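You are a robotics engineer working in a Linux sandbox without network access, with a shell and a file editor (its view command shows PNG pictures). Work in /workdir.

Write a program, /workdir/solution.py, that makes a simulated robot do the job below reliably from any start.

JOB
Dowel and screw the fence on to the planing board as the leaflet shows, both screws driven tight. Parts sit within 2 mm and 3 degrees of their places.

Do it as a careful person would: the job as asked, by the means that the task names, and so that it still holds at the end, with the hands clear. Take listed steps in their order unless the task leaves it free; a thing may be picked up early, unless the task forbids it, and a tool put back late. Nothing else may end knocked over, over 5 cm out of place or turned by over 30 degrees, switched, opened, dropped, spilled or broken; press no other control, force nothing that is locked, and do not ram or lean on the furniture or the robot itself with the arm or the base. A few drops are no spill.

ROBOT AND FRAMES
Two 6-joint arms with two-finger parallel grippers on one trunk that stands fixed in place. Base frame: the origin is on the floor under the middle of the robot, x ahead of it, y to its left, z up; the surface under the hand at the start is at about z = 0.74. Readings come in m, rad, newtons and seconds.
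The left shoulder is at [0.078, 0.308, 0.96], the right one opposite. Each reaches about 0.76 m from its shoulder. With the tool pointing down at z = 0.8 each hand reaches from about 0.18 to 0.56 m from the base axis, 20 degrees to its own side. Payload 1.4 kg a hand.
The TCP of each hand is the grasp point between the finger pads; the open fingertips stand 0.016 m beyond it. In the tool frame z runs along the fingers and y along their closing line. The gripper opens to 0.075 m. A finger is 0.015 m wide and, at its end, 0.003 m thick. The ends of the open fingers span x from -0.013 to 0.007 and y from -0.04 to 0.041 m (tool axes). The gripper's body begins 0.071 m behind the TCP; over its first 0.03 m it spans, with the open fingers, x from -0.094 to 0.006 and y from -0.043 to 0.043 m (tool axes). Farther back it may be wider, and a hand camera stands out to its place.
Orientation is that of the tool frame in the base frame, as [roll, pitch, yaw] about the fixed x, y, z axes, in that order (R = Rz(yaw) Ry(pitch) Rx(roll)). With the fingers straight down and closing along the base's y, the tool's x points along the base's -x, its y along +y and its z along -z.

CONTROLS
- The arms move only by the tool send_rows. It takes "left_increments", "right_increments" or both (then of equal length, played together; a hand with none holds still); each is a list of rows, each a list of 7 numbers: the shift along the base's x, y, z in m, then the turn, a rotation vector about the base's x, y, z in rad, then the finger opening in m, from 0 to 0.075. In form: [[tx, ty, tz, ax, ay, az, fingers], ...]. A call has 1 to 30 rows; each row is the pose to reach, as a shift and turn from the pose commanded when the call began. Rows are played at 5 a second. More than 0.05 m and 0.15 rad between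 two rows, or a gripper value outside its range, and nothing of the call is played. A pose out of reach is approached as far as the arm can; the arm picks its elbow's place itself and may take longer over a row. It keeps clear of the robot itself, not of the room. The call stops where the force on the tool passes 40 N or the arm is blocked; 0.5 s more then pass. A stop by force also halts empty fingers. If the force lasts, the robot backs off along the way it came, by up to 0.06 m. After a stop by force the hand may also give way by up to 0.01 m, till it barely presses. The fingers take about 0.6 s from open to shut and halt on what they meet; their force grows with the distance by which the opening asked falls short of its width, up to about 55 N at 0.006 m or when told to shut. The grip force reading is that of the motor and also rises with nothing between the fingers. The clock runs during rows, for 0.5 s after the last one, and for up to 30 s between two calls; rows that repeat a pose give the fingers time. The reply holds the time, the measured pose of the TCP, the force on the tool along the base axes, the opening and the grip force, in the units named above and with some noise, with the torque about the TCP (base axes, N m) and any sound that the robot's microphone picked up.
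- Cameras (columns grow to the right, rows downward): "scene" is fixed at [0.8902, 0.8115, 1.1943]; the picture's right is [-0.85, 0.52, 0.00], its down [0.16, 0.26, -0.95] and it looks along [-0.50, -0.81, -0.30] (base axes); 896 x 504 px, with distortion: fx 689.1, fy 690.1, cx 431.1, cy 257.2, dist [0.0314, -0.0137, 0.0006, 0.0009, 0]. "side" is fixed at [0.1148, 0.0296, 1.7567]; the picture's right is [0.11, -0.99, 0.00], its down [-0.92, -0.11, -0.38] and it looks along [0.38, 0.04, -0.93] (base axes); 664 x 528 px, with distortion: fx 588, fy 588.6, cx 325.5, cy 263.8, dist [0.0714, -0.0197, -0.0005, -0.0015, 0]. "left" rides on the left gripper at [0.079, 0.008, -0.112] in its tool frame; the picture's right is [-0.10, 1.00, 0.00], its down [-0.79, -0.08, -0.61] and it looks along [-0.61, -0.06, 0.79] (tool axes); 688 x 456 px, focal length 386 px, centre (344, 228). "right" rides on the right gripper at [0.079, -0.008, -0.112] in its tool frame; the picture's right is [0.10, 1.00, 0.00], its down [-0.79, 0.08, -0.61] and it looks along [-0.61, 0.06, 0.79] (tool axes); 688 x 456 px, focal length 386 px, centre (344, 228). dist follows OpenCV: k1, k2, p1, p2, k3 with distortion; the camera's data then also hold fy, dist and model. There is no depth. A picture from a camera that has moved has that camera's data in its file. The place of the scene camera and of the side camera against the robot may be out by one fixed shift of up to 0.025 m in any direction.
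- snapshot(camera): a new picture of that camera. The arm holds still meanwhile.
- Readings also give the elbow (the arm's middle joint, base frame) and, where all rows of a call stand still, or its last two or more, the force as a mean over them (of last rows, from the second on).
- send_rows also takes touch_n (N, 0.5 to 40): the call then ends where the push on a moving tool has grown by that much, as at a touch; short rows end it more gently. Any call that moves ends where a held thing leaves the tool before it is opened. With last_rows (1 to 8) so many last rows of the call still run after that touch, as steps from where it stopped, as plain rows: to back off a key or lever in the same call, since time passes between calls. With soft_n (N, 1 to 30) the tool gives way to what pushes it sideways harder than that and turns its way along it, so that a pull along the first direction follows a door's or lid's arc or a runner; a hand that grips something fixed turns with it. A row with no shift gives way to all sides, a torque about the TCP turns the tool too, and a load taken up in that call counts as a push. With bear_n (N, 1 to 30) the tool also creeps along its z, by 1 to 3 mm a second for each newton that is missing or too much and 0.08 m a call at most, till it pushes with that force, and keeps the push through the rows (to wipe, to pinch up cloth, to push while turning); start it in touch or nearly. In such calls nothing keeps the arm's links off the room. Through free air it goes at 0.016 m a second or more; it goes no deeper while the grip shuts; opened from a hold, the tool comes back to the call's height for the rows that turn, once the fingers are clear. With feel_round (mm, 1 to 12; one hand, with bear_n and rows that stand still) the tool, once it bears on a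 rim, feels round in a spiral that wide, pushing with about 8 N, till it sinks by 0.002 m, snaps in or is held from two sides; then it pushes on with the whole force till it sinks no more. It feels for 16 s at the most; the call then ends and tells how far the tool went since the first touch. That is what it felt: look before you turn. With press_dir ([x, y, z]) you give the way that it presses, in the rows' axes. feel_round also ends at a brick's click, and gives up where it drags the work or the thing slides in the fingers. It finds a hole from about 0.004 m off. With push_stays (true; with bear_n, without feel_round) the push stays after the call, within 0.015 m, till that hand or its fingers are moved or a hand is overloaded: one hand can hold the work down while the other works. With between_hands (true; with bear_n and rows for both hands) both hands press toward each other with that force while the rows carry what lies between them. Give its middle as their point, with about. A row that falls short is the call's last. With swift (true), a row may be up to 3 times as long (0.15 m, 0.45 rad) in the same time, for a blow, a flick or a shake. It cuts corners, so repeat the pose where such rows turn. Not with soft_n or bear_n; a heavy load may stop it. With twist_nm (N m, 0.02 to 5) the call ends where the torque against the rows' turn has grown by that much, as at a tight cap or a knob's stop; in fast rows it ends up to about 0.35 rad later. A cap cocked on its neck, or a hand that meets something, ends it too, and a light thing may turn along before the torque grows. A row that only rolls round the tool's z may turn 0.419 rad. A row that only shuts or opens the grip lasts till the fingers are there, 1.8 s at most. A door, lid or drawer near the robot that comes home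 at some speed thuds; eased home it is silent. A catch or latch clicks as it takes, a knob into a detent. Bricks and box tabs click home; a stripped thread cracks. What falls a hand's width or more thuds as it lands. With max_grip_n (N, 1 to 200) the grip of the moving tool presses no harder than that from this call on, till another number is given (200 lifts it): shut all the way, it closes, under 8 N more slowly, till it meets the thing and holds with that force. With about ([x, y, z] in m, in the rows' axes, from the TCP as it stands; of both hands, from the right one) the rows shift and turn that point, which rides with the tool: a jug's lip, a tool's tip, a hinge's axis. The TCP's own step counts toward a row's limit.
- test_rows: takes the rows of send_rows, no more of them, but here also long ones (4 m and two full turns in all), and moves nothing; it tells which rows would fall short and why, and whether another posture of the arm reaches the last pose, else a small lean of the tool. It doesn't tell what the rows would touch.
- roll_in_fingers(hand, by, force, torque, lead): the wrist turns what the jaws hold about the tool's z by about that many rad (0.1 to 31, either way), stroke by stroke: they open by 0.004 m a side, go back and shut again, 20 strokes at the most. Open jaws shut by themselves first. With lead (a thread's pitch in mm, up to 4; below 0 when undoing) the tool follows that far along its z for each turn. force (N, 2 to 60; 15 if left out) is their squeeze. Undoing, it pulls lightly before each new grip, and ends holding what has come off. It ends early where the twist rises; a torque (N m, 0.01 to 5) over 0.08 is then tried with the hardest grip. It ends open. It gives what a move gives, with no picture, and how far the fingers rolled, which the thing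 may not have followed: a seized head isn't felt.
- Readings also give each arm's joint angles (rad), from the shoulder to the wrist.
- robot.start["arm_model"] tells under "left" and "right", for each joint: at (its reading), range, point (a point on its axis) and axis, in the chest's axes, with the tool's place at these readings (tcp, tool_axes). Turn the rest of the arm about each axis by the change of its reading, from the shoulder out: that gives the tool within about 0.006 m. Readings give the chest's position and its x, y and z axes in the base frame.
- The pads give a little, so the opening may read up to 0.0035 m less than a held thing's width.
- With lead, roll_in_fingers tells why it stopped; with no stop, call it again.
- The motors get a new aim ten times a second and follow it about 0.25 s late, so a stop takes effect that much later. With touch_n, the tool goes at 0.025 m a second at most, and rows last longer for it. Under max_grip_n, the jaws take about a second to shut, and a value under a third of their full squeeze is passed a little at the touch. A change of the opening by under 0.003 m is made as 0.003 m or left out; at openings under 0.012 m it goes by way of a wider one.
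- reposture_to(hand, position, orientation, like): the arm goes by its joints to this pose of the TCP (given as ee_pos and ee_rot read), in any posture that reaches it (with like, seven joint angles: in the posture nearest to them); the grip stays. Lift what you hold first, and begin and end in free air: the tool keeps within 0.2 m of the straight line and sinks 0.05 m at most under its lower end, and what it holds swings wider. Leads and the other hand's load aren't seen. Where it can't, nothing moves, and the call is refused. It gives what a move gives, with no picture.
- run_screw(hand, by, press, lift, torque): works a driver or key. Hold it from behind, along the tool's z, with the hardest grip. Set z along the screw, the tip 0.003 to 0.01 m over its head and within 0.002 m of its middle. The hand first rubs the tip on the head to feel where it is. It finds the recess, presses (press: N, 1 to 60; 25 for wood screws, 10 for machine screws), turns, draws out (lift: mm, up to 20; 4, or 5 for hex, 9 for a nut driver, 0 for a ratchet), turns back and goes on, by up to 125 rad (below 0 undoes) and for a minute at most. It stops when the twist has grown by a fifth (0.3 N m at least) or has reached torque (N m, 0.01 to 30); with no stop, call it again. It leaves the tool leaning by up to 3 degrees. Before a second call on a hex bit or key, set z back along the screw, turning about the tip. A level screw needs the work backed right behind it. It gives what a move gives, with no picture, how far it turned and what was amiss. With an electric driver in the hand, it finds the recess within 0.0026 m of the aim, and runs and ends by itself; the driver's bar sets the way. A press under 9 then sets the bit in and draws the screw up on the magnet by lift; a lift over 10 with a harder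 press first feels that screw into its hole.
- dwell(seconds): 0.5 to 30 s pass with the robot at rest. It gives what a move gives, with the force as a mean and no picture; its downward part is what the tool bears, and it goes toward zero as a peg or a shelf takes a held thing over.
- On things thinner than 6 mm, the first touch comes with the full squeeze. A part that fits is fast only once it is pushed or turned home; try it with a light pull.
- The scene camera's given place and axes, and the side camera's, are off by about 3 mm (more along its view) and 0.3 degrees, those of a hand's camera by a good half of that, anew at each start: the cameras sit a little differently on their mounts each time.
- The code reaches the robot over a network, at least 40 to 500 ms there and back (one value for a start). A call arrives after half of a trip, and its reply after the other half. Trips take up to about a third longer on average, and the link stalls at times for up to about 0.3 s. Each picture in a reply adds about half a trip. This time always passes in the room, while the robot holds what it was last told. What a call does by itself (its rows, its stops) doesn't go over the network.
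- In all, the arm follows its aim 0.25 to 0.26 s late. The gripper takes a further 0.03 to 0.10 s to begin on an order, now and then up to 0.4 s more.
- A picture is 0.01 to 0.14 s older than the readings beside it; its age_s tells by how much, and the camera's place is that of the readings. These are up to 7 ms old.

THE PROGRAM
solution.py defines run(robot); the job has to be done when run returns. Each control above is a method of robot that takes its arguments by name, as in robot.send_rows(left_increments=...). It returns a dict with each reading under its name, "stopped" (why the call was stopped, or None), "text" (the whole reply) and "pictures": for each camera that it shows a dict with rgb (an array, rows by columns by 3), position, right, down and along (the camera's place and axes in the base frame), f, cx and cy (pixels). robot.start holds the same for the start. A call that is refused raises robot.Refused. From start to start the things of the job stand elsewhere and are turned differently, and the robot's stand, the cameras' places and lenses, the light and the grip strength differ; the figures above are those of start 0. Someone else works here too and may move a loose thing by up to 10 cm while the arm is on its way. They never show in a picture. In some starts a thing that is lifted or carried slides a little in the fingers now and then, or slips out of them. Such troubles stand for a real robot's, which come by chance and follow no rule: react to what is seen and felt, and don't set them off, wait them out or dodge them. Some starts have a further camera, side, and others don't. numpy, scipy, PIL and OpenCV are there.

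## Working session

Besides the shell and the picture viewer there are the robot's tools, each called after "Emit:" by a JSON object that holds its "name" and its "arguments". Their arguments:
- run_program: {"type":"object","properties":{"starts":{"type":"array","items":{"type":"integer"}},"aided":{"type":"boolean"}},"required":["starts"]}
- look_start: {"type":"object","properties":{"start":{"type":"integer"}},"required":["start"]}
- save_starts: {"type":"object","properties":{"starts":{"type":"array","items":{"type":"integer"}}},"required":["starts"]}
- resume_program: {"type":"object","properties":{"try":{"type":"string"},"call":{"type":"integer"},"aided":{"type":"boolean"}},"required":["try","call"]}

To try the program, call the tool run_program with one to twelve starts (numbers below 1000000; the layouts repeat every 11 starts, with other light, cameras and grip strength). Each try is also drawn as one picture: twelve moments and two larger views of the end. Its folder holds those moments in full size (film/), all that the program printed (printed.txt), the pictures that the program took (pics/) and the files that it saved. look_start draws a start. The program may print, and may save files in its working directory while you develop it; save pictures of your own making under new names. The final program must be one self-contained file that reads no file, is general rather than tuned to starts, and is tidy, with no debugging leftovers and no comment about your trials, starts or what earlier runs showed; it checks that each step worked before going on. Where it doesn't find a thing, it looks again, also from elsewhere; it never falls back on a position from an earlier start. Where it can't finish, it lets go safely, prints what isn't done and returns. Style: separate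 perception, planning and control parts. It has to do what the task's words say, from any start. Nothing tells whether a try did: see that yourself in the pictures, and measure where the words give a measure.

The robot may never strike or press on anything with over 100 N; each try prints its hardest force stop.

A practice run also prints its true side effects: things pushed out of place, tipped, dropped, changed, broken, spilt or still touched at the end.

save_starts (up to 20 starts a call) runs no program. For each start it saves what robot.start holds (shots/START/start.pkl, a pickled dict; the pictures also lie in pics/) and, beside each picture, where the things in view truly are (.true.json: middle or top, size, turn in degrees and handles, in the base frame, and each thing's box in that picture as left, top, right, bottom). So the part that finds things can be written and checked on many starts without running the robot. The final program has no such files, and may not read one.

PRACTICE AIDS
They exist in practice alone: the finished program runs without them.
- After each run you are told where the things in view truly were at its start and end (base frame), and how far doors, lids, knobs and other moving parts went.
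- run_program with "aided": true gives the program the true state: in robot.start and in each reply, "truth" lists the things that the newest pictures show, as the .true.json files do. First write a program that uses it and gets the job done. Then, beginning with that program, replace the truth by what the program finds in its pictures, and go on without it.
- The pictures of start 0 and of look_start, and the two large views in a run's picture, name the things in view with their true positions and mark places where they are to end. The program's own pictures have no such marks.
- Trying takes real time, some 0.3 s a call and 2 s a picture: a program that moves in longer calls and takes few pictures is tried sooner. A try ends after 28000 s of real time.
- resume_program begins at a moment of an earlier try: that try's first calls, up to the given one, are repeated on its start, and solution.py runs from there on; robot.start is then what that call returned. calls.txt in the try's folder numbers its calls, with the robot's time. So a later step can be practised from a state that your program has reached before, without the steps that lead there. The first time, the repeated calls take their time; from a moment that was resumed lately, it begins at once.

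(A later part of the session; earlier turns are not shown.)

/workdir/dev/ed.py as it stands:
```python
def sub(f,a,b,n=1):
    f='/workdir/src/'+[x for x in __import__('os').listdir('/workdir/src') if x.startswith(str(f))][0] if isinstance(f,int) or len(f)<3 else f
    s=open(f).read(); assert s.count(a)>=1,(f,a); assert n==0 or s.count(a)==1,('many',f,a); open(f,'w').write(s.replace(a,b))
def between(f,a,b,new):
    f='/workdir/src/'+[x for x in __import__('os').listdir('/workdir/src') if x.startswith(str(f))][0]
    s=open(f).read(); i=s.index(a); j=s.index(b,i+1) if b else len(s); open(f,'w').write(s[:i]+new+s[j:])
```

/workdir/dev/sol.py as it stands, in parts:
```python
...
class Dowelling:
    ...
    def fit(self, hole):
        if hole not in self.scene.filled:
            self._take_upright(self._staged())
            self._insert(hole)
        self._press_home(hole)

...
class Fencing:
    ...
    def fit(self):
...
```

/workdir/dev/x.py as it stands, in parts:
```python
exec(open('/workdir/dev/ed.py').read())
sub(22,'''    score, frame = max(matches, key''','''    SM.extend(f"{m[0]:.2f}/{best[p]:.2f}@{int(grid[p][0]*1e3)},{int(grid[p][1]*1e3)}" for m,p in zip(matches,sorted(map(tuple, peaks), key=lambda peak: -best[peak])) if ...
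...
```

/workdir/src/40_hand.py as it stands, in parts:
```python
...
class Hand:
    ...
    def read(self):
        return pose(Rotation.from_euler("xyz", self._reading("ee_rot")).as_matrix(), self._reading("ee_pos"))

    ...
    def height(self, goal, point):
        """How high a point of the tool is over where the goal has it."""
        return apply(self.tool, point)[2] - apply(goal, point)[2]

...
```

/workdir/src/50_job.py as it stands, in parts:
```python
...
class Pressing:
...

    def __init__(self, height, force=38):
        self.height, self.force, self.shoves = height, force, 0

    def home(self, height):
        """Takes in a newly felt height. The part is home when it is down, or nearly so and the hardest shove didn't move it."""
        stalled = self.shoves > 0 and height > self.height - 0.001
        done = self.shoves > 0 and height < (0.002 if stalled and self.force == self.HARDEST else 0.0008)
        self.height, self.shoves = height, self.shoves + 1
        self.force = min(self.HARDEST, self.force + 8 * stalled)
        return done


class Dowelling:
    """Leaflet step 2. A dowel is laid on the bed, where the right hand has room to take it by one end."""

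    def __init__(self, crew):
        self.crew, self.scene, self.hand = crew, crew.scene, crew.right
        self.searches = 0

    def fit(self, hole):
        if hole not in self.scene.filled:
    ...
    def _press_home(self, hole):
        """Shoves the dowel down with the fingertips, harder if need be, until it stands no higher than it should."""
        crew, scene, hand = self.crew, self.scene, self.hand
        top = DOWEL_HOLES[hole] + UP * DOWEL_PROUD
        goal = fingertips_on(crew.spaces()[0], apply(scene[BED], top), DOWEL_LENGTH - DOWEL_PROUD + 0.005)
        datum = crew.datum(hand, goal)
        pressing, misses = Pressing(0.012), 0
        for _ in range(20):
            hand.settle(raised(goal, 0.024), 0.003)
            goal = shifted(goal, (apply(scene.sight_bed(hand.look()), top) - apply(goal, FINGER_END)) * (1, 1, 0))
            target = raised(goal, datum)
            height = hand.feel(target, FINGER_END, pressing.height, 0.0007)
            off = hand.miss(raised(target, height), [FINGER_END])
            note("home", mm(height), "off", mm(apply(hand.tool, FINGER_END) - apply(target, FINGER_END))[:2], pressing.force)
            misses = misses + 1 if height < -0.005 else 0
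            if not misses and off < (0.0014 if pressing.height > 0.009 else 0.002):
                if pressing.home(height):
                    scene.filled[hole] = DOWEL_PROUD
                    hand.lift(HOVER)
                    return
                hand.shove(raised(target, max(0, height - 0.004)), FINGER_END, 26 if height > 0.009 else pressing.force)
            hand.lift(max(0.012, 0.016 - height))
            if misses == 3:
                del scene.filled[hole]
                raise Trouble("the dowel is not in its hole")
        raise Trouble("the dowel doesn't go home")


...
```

View /workdir/runs/076_start92/film.png

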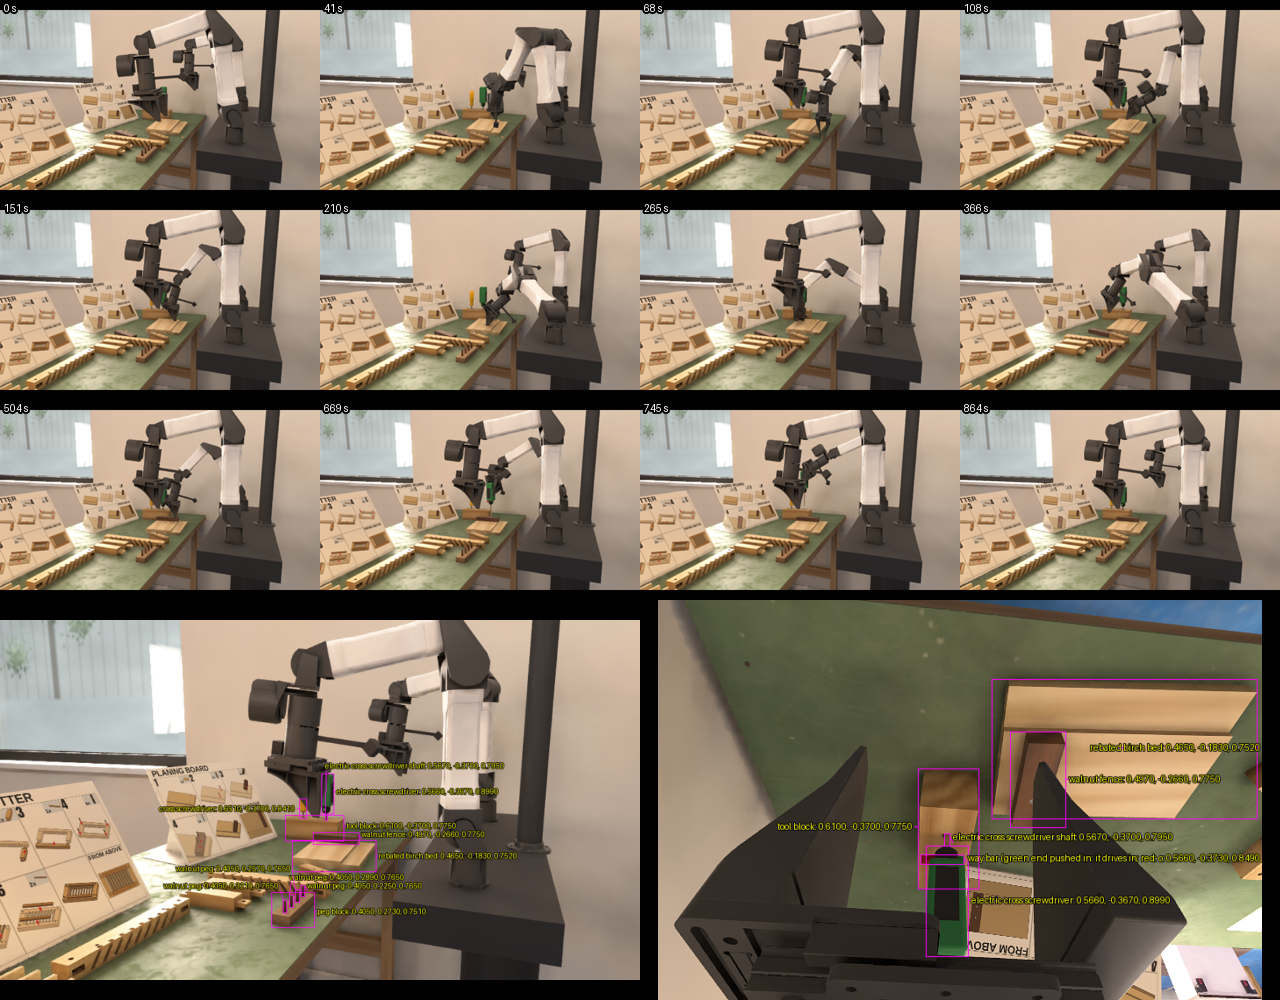

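```bash
cd /workdir; cat > /tmp/p.py <<'E'
exec(open('/workdir/dev/ed.py').read())
between(50,'''    def __init__(self, height, force=38):''','''class Dowelling:''','''    def __init__(self, height, force=38):
        self.height, self.force, self.shoves, self.stalled = height, force, 0, False

    def home(self, height):
        """Takes in a newly felt height. The part is home when it is down, or nearly so and the hardest shove didn't move it."""
        self.stalled = self.shoves > 0 and height > self.height - 0.001
        done = self.shoves > 0 and height < (0.002 if self.stalled and self.force == self.HARDEST else 0.0008)
        self.height, self.shoves = height, self.shoves + 1
        self.force = min(self.HARDEST, self.force + 8 * self.stalled)
        return done


''')
sub(50,'''                if pressing.home(height):
''','''                if pressing.home(height) and pressing.stalled:
''')
sub(50,'''until it stands no higher than it should."""''','''until it stands as low as it should and goes no deeper."""''')
E
python3 /tmp/p.py; sed -n 10,32p src/50_job.py; cat src/40_hand.py
```

```text
    return [np.zeros(3)] * 2 + [radius * np.array([np.cos(angle), np.sin(angle), 0]) for radius, angle in rings]


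class Pressing:
    """Keeps track of a part that is shoved home: how high it stood when last felt, and how hard to shove next."""

    HARDEST = 54

    def __init__(self, height, force=38):
        self.height, self.force, self.shoves, self.stalled = height, force, 0, False

    def home(self, height):
        """Takes in a newly felt height. The part is home when it is down, or nearly so and the hardest shove didn't move it."""
        self.stalled = self.shoves > 0 and height > self.height - 0.001
        done = self.shoves > 0 and height < (0.002 if self.stalled and self.force == self.HARDEST else 0.0008)
        self.height, self.shoves = height, self.shoves + 1
        self.force = min(self.HARDEST, self.force + 8 * self.stalled)
        return done


class Dowelling:
    """Leaflet step 2. A dowel is laid on the bed, where the right hand has room to take it by one end."""



# =============================================================================
# Control: one arm
# =============================================================================

class Link:
    """The robot's calls, with the latest readings kept."""

    def __init__(self, robot):
        self.robot = robot
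        self.readings = dict(robot.start)
        self.clicks = 0

    def call(self, name, **arguments):
        try:
            reply = getattr(self.robot, name)(**arguments)
        except self.robot.Refused as refusal:
            raise Trouble(f"the robot refused a call: {refusal}") from refusal
        self.readings.update(reply)
        self.clicks += "click" in reply.get("heard", "")
        if "heard" in reply: note("heard", reply["heard"])
        return reply


class Hand:
    """Moves one tool. Goals are true poses in the base frame; the calibration turns them into readings."""

    STIFFNESS = np.array([80.0, 80.0, 80.0, 10.0, 10.0, 10.0])
    FRICTION = np.array([0.15, 0.36, 0.3, 0.3, 0.22, 0.25]) * DEG
    TRIM = np.array([0.02, 0.03, 0.03, 0.05, 0.05, 0.05])
    LEAD = np.array([0.088, 15.1 * DEG])  # With its command farther ahead than this, the arm counts as blocked.

    def __init__(self, link, side, kinematics, calibration):
        self.link, self.side, self.arm, self.calibration = link, side, kinematics, calibration
        self.command, self.adrift = self.read, False
        self.joints = self.arm.joints(self.read)
        self.asked = min(self.opening, 0.075)
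        self.slack, self.trim = np.zeros(6), np.zeros(6)
        self.weight, self.push = [], []
        self.held, self.cargo = None, np.zeros((0, 3))
        self.missed = []

    def _reading(self, name):
        return self.link.readings[f"{self.side}_{name}"]

    @property
    def read(self):
        return pose(Rotation.from_euler("xyz", self._reading("ee_rot")).as_matrix(), self._reading("ee_pos"))

    @property
    def opening(self):
        return self._reading("grip_width")

    @property
    def posture(self):
        return Posture(self.side, self.joints, self.slack, self.weight + self.push)

    @property
    def tool(self):
        return self.calibration.true(self.posture)

    def look(self):
        picture = self.link.call("snapshot", camera=self.side)["pictures"][self.side]
        self._track([])
        return View(picture, self.read, self.posture, self.opening, self.calibration)

    def _track(self, passed):
        """Follows each joint through its play: the link trails the motor."""
        for joints in [self.arm.joints(tool) for tool in passed + [self.read]]:
            self.slack = np.clip(self.slack - (joints - self.joints), -Calibration.PLAY, Calibration.PLAY)
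            self.joints = joints

    def play(self, commands, opening=None, **options):
        """Sends commanded poses as rows. If they are cut short, the command is taken from the readings."""
        if opening is not None:
            self.asked = opening
        while commands:
            rows = [[*difference(command, self.command), self.asked] for command in commands[:30]]
            count = next((k for k, row in enumerate(rows) if norm(row[3:6]) > 2.4), len(rows))
            reply = self.link.call("send_rows", **{f"{self.side}_increments": np.array(rows[:count]).tolist()}, **options)
            if reply["stopped"] or "out of reach" in reply["text"]:
                self._track([])
                self.command, self.push, self.trim, self.adrift = self.read, [], np.zeros(6), True
                if "left the tool" in reply["text"]:
                    self.unload()
                if not reply["stopped"]:
                    raise OutOfReach(f"a pose is out of the {self.side} arm's reach")
                raise Trouble(f"the {self.side} arm's move was cut short ({reply['stopped']})")
            self._track([] if self.push else commands[:count][:-3])
            self.command, commands = commands[count - 1], commands[count:]

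    def _command_for(self, goal, sense=np.zeros(6)):
        """The command that holds the tool at the goal. The joints are springs; those that turn in some sense trail by their friction."""
        loads = self.weight + self.push
        slack = self.slack - sense * Calibration.PLAY - np.abs(sense) * self.slack
        q = self.calibration.joints(self.side, goal, slack, loads)
        q = q + self.trim + sense * self.FRICTION - self.arm.load_torques(q, loads) / self.STIFFNESS
        return self.arm.forward(self.arm.limited(q))

    def _anchor(self):
        """After a stop it is not known what is commanded. This commands the pose that the arm has."""
        command = self._command_for(self.tool)
        with contextlib.suppress(Trouble):
            self.link.call("reposture_to", hand=self.side, position=command[:3, 3].tolist(), like=list(self._reading("joint angles")),
                           orientation=Rotation.from_matrix(command[:3, :3]).as_euler("xyz").tolist())
            self.command, self.adrift = command, False
            self._track([])
        note("anchor", self.adrift, mm(difference(self.read, command)[:3]))

    def _paced(self, path, step, turn, braking=2):
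        """Rows along a path, easing in, and easing out over so many rows. An outstretched arm dips if its elbow hurries."""
        elbows = np.array([self.arm.joints(tool)[2] for tool in path])
        bends = np.abs(np.diff(elbows)) / np.interp(np.minimum(elbows[1:], elbows[:-1]), (0.6, 1.0, 1.4), (1.2, 3, 12)) / DEG
        cost = [max(d / step, a / turn, 0 if self.push else bend) + 1e-9 for (d, a), bend in zip(map(gap, path, path[1:]), bends)]
        cost = np.r_[0, np.cumsum(cost)]
        count = int(np.ceil(cost[-1] + min(1 + braking / 2, cost[-1] * braking / 2)))
        speed = np.minimum(1, np.minimum((np.arange(count) + 0.7) / 2, (np.arange(count)[::-1] + 0.3) / braking))
        marks = np.interp(np.cumsum(speed) / speed.sum() * cost[-1], cost, np.arange(len(path)))
        pieces = np.minimum(marks.astype(int), len(path) - 2)
        return [blend(path[k], path[k + 1], mark - k) for k, mark in zip(pieces, marks)]

    def follow(self, goals, opening=None):
        """Runs through a dense path of true poses."""
        if self.adrift:
            self._anchor()
        self.trim = np.zeros(6)
        braking = 7 if self.arm.joints(goals[-1])[2] < 1.0 else 4
        self.play(self._paced([self.command] + [self._command_for(goal) for goal in goals], 0.035, 0.125, braking), opening)

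    def _lacking(self, goal):
        return self.calibration.joints(self.side, goal, self.slack, self.weight) - self.joints

    def line(self, goal, step=0.015):
        """Straight to the goal, through free air."""
        sense = np.clip(self._lacking(goal) / (0.08 * DEG), -1, 1)
        path = [self.command, self._command_for(self.tool, sense), self._command_for(goal, sense)]
        self.play(self._paced(path, step, 0.08))

    def miss(self, goal, points):
        """How far points of the tool are from where the goal has them; height counts less."""
        return np.linalg.norm((apply(goal, points) - apply(self.tool, points)) * (1, 1, 0.4), axis=-1).max()

    def settle(self, goal, within, points=((0, 0, 0),), tries=8):
        """Goes to the goal and corrects until the readings put these points of the tool there.

        Tells whether the way was free: a tool that stays too high rests on something.
        """
        heights = []
        for _ in range(tries):
            if self.miss(goal, points) < within and gap(self.tool, goal)[1] < 0.4 * DEG + 4 * within:
                break
            self.line(goal)
            self.trim = np.clip(self.trim + 0.35 * self._lacking(goal), -self.TRIM, self.TRIM)
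            heights.append(self.height(goal, points[0]))
            if len(heights) > 2 and min(heights[-3:]) > max(0.006 + within, heights[-3] - 0.001):
                note("held up", mm(heights))
                return False
        return True

    def height(self, goal, point):
        """How high a point of the tool is over where the goal has it."""
        return apply(self.tool, point)[2] - apply(goal, point)[2]

    def press(self, goal, point, forces, hold=0):
        """Pushes a point of the tool, which is in touch, down with rising force, keeping it over the goal. Gives its height."""
        for force in forces:
            height = self.height(goal, point)
            for share in np.arange(1, 0, -0.04):
                self.push = [(UP * force * share, point)]
                command = self._command_for(raised(goal, height - 0.001))
                if np.all(gap(command, self.read) < self.LEAD):
                    break
            rows = self._paced([self.command, command], 0.015, 0.08)
            self.play(rows + rows[-1:] * hold)
        return self.height(goal, point)

    def touch(self, goal, point, above, within, force):
        """Comes down on a point of the tool from that far above the goal and bears on it lightly. Gives its height."""
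        if not (self.settle(raised(goal, above + 0.006), 0.004, [point]) and self.settle(raised(goal, above), within, [point])):
            return self.height(goal, point)
        self.line(raised(goal, -0.003), step=0.005)
        return self.press(goal, point, [force])

    def feel(self, goal, point, highest, within):
        """The height over the goal of what lies under a point of the tool, which is known to be no higher than that."""
        self.settle(raised(goal, highest + 0.004), within, [point])
        self.line(raised(goal, highest - 0.004), step=0.005)
        for _ in range(3):
            height = self.height(goal, point)
            self.line(raised(goal, height - 0.004), step=0.005)
            if self.height(goal, point) > height - 0.0012:
                break
        return self.press(goal, point, [3])

    def sink(self, goal, point, depth):
        """Lets a point down to that depth under the goal in small steps. It gives up as soon as the point lags or strays."""
        sense = np.clip(self._lacking(raised(goal, -0.012)) / (0.3 * DEG), -1, 1)
        for level in np.arange(self.height(goal, point), -depth - 0.004, -0.0013)[1:]:
            self.play([self._command_for(raised(goal, level), sense)])
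            error = apply(self.tool, point) - apply(goal, point)
            if error[2] < -depth:
                return True
            if error[2] > level + 0.0024 or norm(error[:2]) > 0.0018 - 0.5 * min(0, error[2] + 0.003):
                break
        note("sink", mm(level), mm(error))
        return False

    def shove(self, goal, point, force):
        """A short, firm push of a point that bears at the goal, so that it has no time to wander. Tells whether it ran through."""
        light, bearing, self.push = self.command, self.push, [(UP * force, point)]
        firm, self.push = self._command_for(goal), bearing
        count = int(np.ceil(max(np.divide(gap(light, firm), (0.14, 0.42)))))
        ramp = [blend(light, firm, k / count) for k in range(count + 1)]
        try:
            self.play(ramp[1:] + ramp[::-1], swift=True)
        except Trouble:
            return False
        return True

    def ease(self):
        """Takes the push off, staying where the tool is."""
        if self.push:
            tool, self.push = self.tool, []
            self.play(self._paced([self.command, self._command_for(tool)], 0.02, 0.08))

    def lift(self, height):
        """Straight up from where the tool is, as far as the arm's reach allows."""
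        self.ease()
        goals = [raised(self.tool, level) for level in np.linspace(height + 0.018 * self.adrift, min(height, 0.012), 8)]
        goal = next((goal for goal in goals if self.calibration.room(self.side, goal) > 0), goals[-1])
        with contextlib.suppress(OutOfReach):
            self.line(goal)
            if not self.adrift and self.height(goal, np.zeros(3)) < -0.008:
                note("short lift", mm(height), mm(self.height(goal, np.zeros(3))), dg(self.trim))
                self.trim = np.zeros(6)
                self.line(goal)
        if self.adrift:
            self._anchor()

    def unload(self):
        self.held, self.cargo, self.weight = None, np.zeros((0, 3)), []

    def grip(self, opening, squeeze=HARDEST_GRIP):
        self.play([self.command] * (4 if squeeze == HARDEST_GRIP else 8), opening, max_grip_n=squeeze)
        return self.opening
```

```bash
cd /workdir; cat src/00_head.py; sed -n 120,223p src/10_arm.py; cat dev/build.py dev/full.py
```

```text
"""Dowel and screw the fence on to the planing board.

The file has five parts: geometry, the arm's model, perception, planning and
control. The steps of the job follow at the end.
"""
import collections
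import contextlib
import functools
import itertools

import cv2
import numpy as np
from scipy import ndimage
from scipy.optimize import least_squares
from scipy.spatial.transform import Rotation

DEG = np.pi / 180
UP = np.array([0.0, 0.0, 1.0])
TABLE = 0.74
HOVER = 0.035
HARDEST_GRIP = 200


class Trouble(Exception):
    """A step did not work out."""


class OutOfReach(Trouble):
    """An arm came only as near to a pose as it could."""


class DeadEnd(Trouble):
    """A step did not work out, and trying again won't help."""


# =============================================================================
# Geometry
# =============================================================================

def rot_x(a):
    c, s = np.cos(a), np.sin(a)
    return np.array([[1, 0, 0], [0, c, -s], [0, s, c]])


def rot_y(a):
    c, s = np.cos(a), np.sin(a)
    return np.array([[c, 0, s], [0, 1, 0], [-s, 0, c]])


def rot_z(a):
    c, s = np.cos(a), np.sin(a)
    return np.array([[c, -s, 0], [s, c, 0], [0, 0, 1]])


def rot_exp(vector):
    return cv2.Rodrigues(np.array(vector, float))[0]


def rot_log(matrix):
    return Rotation.from_matrix(matrix).as_rotvec()


def pose(rotation=np.eye(3), place=(0, 0, 0)):
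    out = np.eye(4)
    out[:3, :3] = rotation
    out[:3, 3] = place
    return out


def flat_pose(x, y, yaw, z=TABLE):
    return pose(rot_z(yaw), (x, y, z))


def inverse(frame):
    return pose(frame[:3, :3].T, -frame[:3, :3].T @ frame[:3, 3])


def apply(frame, points):
    return np.asarray(points, float) @ frame[:3, :3].T + frame[:3, 3]


def twist_exp(twist):
    return pose(rot_exp(twist[3:]), twist[:3])


def twist_log(frame):
    return np.r_[frame[:3, 3], rot_log(frame[:3, :3])]


def shifted(frame, shift):
    return pose(frame[:3, :3], frame[:3, 3] + shift)


def raised(frame, height):
    return shifted(frame, UP * height)


def difference(a, b):
    """The shift and the turn, in the base's axes, that take pose b to pose a."""
    return np.r_[a[:3, 3] - b[:3, 3], rot_log(a[:3, :3] @ b[:3, :3].T)]


def moved(frame, change):
    return pose(rot_exp(change[3:]) @ frame[:3, :3], frame[:3, 3] + change[:3])


def blend(a, b, share):
    turn = rot_exp(share * rot_log(b[:3, :3] @ a[:3, :3].T))
    return pose(turn @ a[:3, :3], a[:3, 3] + share * (b[:3, 3] - a[:3, 3]))


def gap(a, b):
    """Distance and angle between two poses."""
    return norm(a[:3, 3] - b[:3, 3]), norm(rot_log(a[:3, :3] @ b[:3, :3].T))


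def yaw_of(frame):
    return np.arctan2(frame[1, 0], frame[0, 0])


def wrap(angle, period=2 * np.pi):
    return (angle + period / 2) % period - period / 2


def norm(vector):
    return float(np.linalg.norm(vector))


def unit(vectors):
    vectors = np.asarray(vectors, float)
    return vectors / (np.linalg.norm(vectors, axis=-1, keepdims=True) + 1e-12)


def turn_between(a, b):
    """The least rotation that takes direction a to direction b."""
    axis = np.cross(a, b)
    return rot_exp(unit(axis) * np.arctan2(norm(axis), np.dot(a, b)))


def turn_about(point, rotation):
    """The motion that turns things about a point."""
    return pose(rotation, point - rotation @ point)


def adjoint(frame):
    """Takes a twist about the frame's origin and axes into the parent frame."""
    rotation = frame[:3, :3]
    lever = np.cross(frame[:3, 3], rotation.T).T
    return np.block([[rotation, lever], [np.zeros((3, 3)), rotation]])


def spread(shift, turn):
    """Covariance of a twist, from standard deviations in m and rad."""
    return np.diag(np.r_[np.ones(3) * shift, np.ones(3) * turn] ** 2)


def patch(near, far, right, left, height=TABLE, count=4):
    """Points spread over a level rectangle."""
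    return np.array(list(itertools.product(np.linspace(near, far, count), np.linspace(right, left, count), [height])))


def aim(yaw, tilt=0.0, side=0.0):
    """Tool orientation: fingers down, swung forward along yaw by tilt and to its left by side."""
    return rot_z(yaw) @ rot_x(side) @ rot_y(-tilt) @ np.diag([-1.0, 1.0, -1.0])

    NOISE = spread(0.0006, 0.08 * DEG)

    def __init__(self, kinematics):
        self.kinematics = kinematics
        self.terms = {side: self.MEAN.copy() for side in kinematics}
        self.marks = []
        self.sightings = []
        self.fingertips = {}
        self.bench_colours = {}
        self.misfit = 0.0

    def _torques(self, posture):
        arm = self.kinematics[posture.side]
        return arm.weight_torques(posture.joints) + arm.load_torques(posture.joints, posture.loads)

    def _bend(self, slack, torques, terms):
        """True angles less readings. A joint under torque lies at that end of its play."""
        leaning = np.clip(torques / 0.12, -1, 1)
        play = leaning * self.PLAY + (1 - np.abs(leaning)) * slack
        return play + np.r_[0, self.ARM_SAG, terms[self.SAG], 0] * torques + np.r_[0, 0, 0, terms[self.WRIST]]

    def _base(self, side, terms):
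        point = self.kinematics[side].base
        return pose(place=point) @ twist_exp(terms[self.BASE]) @ pose(place=-point)

    def _true(self, posture, torques, terms):
        bent = posture.joints + self._bend(posture.slack, torques, terms)
        return self._base(posture.side, terms) @ self.kinematics[posture.side].forward(bent)

    def true(self, posture):
        """Where the tool truly is."""
        return self._true(posture, self._torques(posture), self.terms[posture.side])

    def base(self, side):
        return self._base(side, self.terms[side])

    def nominal(self, side, true):
        """A true pose as seen from the arm's own base."""
        return inverse(self.base(side)) @ true

    def joints(self, side, true, slack=np.zeros(6), loads=()):
        """The readings at which the tool truly has this pose."""
        terms = self.terms[side]
        bent = self.kinematics[side].joints(self.nominal(side, true))
        return bent - self._bend(slack, self._torques(Posture(side, bent, slack, loads)), terms)

    def room(self, side, true):
        """How far inside the workspace a true pose lies, in m; 0.1 rad to a joint's stop counts as 0.01."""
        arm = self.kinematics[side]
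        q, stretch = arm.solve(self.nominal(side, true))
        q[3:] -= self.terms[side][self.WRIST]
        return min(stretch, 0.1 * arm.margin(q))

    def mount(self, side, given):
        return given @ twist_exp(self.terms[side][self.MOUNT])

    def count(self, side):
        return sum(sighting[0].side == side for sighting in self.sightings)

    def add_fingertips(self, view, pixel):
        self.fingertips[view.side] = (view.given_mount, (pixel - view.centre) / view.focal)
        self._take(self._solve(self.sightings, self.marks))

    def add_bed(self, view, fit):
        """Takes in a fit of the bed and gives the bed's pose. Where the fit can't be reconciled, the bed was moved."""
        covariance = np.linalg.inv(fit.information + np.linalg.inv(spread(0.1, 0.5))) + self.NOISE
        sighting = (view.posture, self._torques(view.posture), view.given_mount, inverse(view.mount) @ fit.in_tool,
                    np.linalg.inv(np.linalg.cholesky(covariance)))
        elsewhere = self.marks + [np.r_[fit.world[:2, 3], yaw_of(fit.world)]]
        options = []
        for marks, penalty in ((self.marks, 0), (elsewhere, 35)):
            if marks and not (options and options[0][0] < self.misfit + 35):
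                sightings = self.sightings + [(*sighting, len(marks) - 1)]
                found = self._solve(sightings, marks)
                options.append((2 * found.cost + penalty, sightings, found))
        _, self.sightings, found = min(options, key=lambda option: option[0])
        self._take(found)
        return flat_pose(*self.marks[-1])

    def _unpack(self, x):
        count = 2 * len(self.MEAN)
        return dict(zip(self.kinematics, x[:count].reshape(2, -1))), x[count:].reshape(-1, 3)

    def _take(self, found):
        self.terms, marks = self._unpack(found.x)
        self.marks, self.misfit = list(marks), 2 * found.cost

    def _solve(self, sightings, guesses):
        def residuals(x):
            terms, marks = self._unpack(x)
            out = [(values - self.MEAN) / self.SPREAD for values in terms.values()]
            out.append((marks.ravel() - np.ravel(guesses)) / 0.5)
            for side, (given, ray) in self.fingertips.items():
                tip = apply(inverse(given @ twist_exp(terms[side][self.MOUNT])), FINGERTIP)
                out.append((tip[:2] / tip[2] - ray) / (0.002, 0.004))
            for posture, torques, given, seen, weight, mark in sightings:
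                own = terms[posture.side]
                bed = given @ twist_exp(own[self.MOUNT]) @ seen
                error = weight @ twist_log(bed @ inverse(flat_pose(*marks[mark])) @ self._true(posture, torques, own))
                out.append(error / (1 + error @ error / 50) ** 0.25)
            return np.concatenate(out)

        start = np.r_[np.ravel(list(self.terms.values())), np.ravel(guesses)]
        return least_squares(residuals, start, x_scale=0.01, method="lm", ftol=1e-3, xtol=1e-5)
import glob,sys
src=''.join(open(f).read() for f in sorted(glob.glob('/workdir/src/*.py')))
open('/workdir/dev/sol.py','w').write(src)
if len(sys.argv)>1 and sys.argv[1]=='final': open('/workdir/solution.py','w').write(src)
elif len(sys.argv)>1:
    open('/workdir/solution.py','w').write(src+'\n'+open('/workdir/dev/harness.py').read()+'\n'+open(sys.argv[1]).read())
@guarded
def run(robot): _run(start(robot))
```

```bash
cd /workdir; cat > dev/build.py <<'E'
import glob,sys,ast
src=''.join(open(f).read() for f in sorted(glob.glob('/workdir/src/*.py')))
open('/workdir/dev/sol.py','w').write(src)
def strip(src):
    tree=ast.parse(src); drop=set()
    def debug(n):
        if isinstance(n,ast.Expr) and isinstance(n.value,ast.Call) and getattr(n.value.func,'id','') in ('note','report','mark'): return True
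        if isinstance(n,ast.If) and not n.orelse and all(map(debug,n.body)): return True
        return isinstance(n,ast.Assign) and ast.unparse(n).startswith(('fit.edges','(fit.edges'))
    for n in ast.walk(tree):
        if isinstance(n,ast.stmt) and debug(n): drop|=set(range(n.lineno,n.end_lineno+1))
    return ''.join(l for k,l in enumerate(src.splitlines(True),1) if k not in drop)
if len(sys.argv)>1 and sys.argv[1] in ('final','check'):
    out=strip(src); ast.parse(out)
    open('/workdir/solution.py' if sys.argv[1]=='final' else '/tmp/final.py','w').write(out)
elif len(sys.argv)>1:
    open('/workdir/solution.py','w').write(src+'\n'+open('/workdir/dev/harness.py').read()+'\n'+open(sys.argv[1]).read())
E
cat > dev/lint.py <<'E'
import ast,sys,builtins,collections,re,symtable
src=open(sys.argv[1]).read(); tree=ast.parse(src)
loads=collections.Counter(n.id for n in ast.walk(tree) if isinstance(n,ast.Name) and isinstance(n.ctx,ast.Load))
aloads=collections.Counter(n.attr for n in ast.walk(tree) if isinstance(n,ast.Attribute) and isinstance(n.ctx,ast.Load))
strs={n.value for n in ast.walk(tree) if isinstance(n,ast.Constant) and isinstance(n.value,str)}
for n in ast.walk(tree):
    if isinstance(n,(ast.FunctionDef,ast.ClassDef)) and not n.name.startswith('__') and not loads[n.name] and not aloads[n.name] and n.name!='run': print('unused def',n.name,n.lineno)
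    if isinstance(n,ast.Attribute) and isinstance(n.ctx,ast.Store) and not aloads[n.attr] and n.attr not in strs: print('unused attr',n.attr,n.lineno)
    if isinstance(n,ast.Name) and isinstance(n.ctx,ast.Store) and not loads[n.id] and not aloads[n.id] and n.id!='_': print('unused name',n.id,n.lineno)
    if isinstance(n,ast.FunctionDef):
        l={m.id for m in ast.walk(n) if isinstance(m,ast.Name) and isinstance(m.ctx,ast.Load)}
        for m in ast.walk(n):
            if isinstance(m,ast.Name) and isinstance(m.ctx,ast.Store) and m.id not in l and m.id!='_': print('unused local',m.id,m.lineno)
        for a in n.args.args:
            if a.arg not in l and a.arg not in('self','cls'): print('unused arg',a.arg,n.name,n.lineno)
top=symtable.symtable(src,'f','exec'); known={s.get_name() for s in top.get_symbols() if s.is_assigned() or s.is_imported() or s.is_namespace()}|set(dir(builtins))
def walk(t):
    for s in t.get_symbols():
        if s.is_global() and s.get_name() not in known: print('undefined',s.get_name(),t.get_name(),t.get_lineno())
    for c in t.get_children(): walk(c)
walk(top)
L=src.splitlines(); print(len(L),'lines; longest',max(map(len,L)),'; over 130:',sum(len(l)>130 for l in L),'over 120:',sum(len(l)>120 for l in L))
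E
python3 dev/build.py check; python3 dev/lint.py /tmp/final.py; python3 dev/build.py dev/full.py
```

```text
unused def moved 103
unused local along 525
unused local height 2153
unused arg hole _start 2722
unused attr expected 579
unused attr scatter 579
undefined self top 829
undefined frame top 829
undefined grid top 829
2831 lines; longest 145 ; over 130: 16 over 120: 77
```

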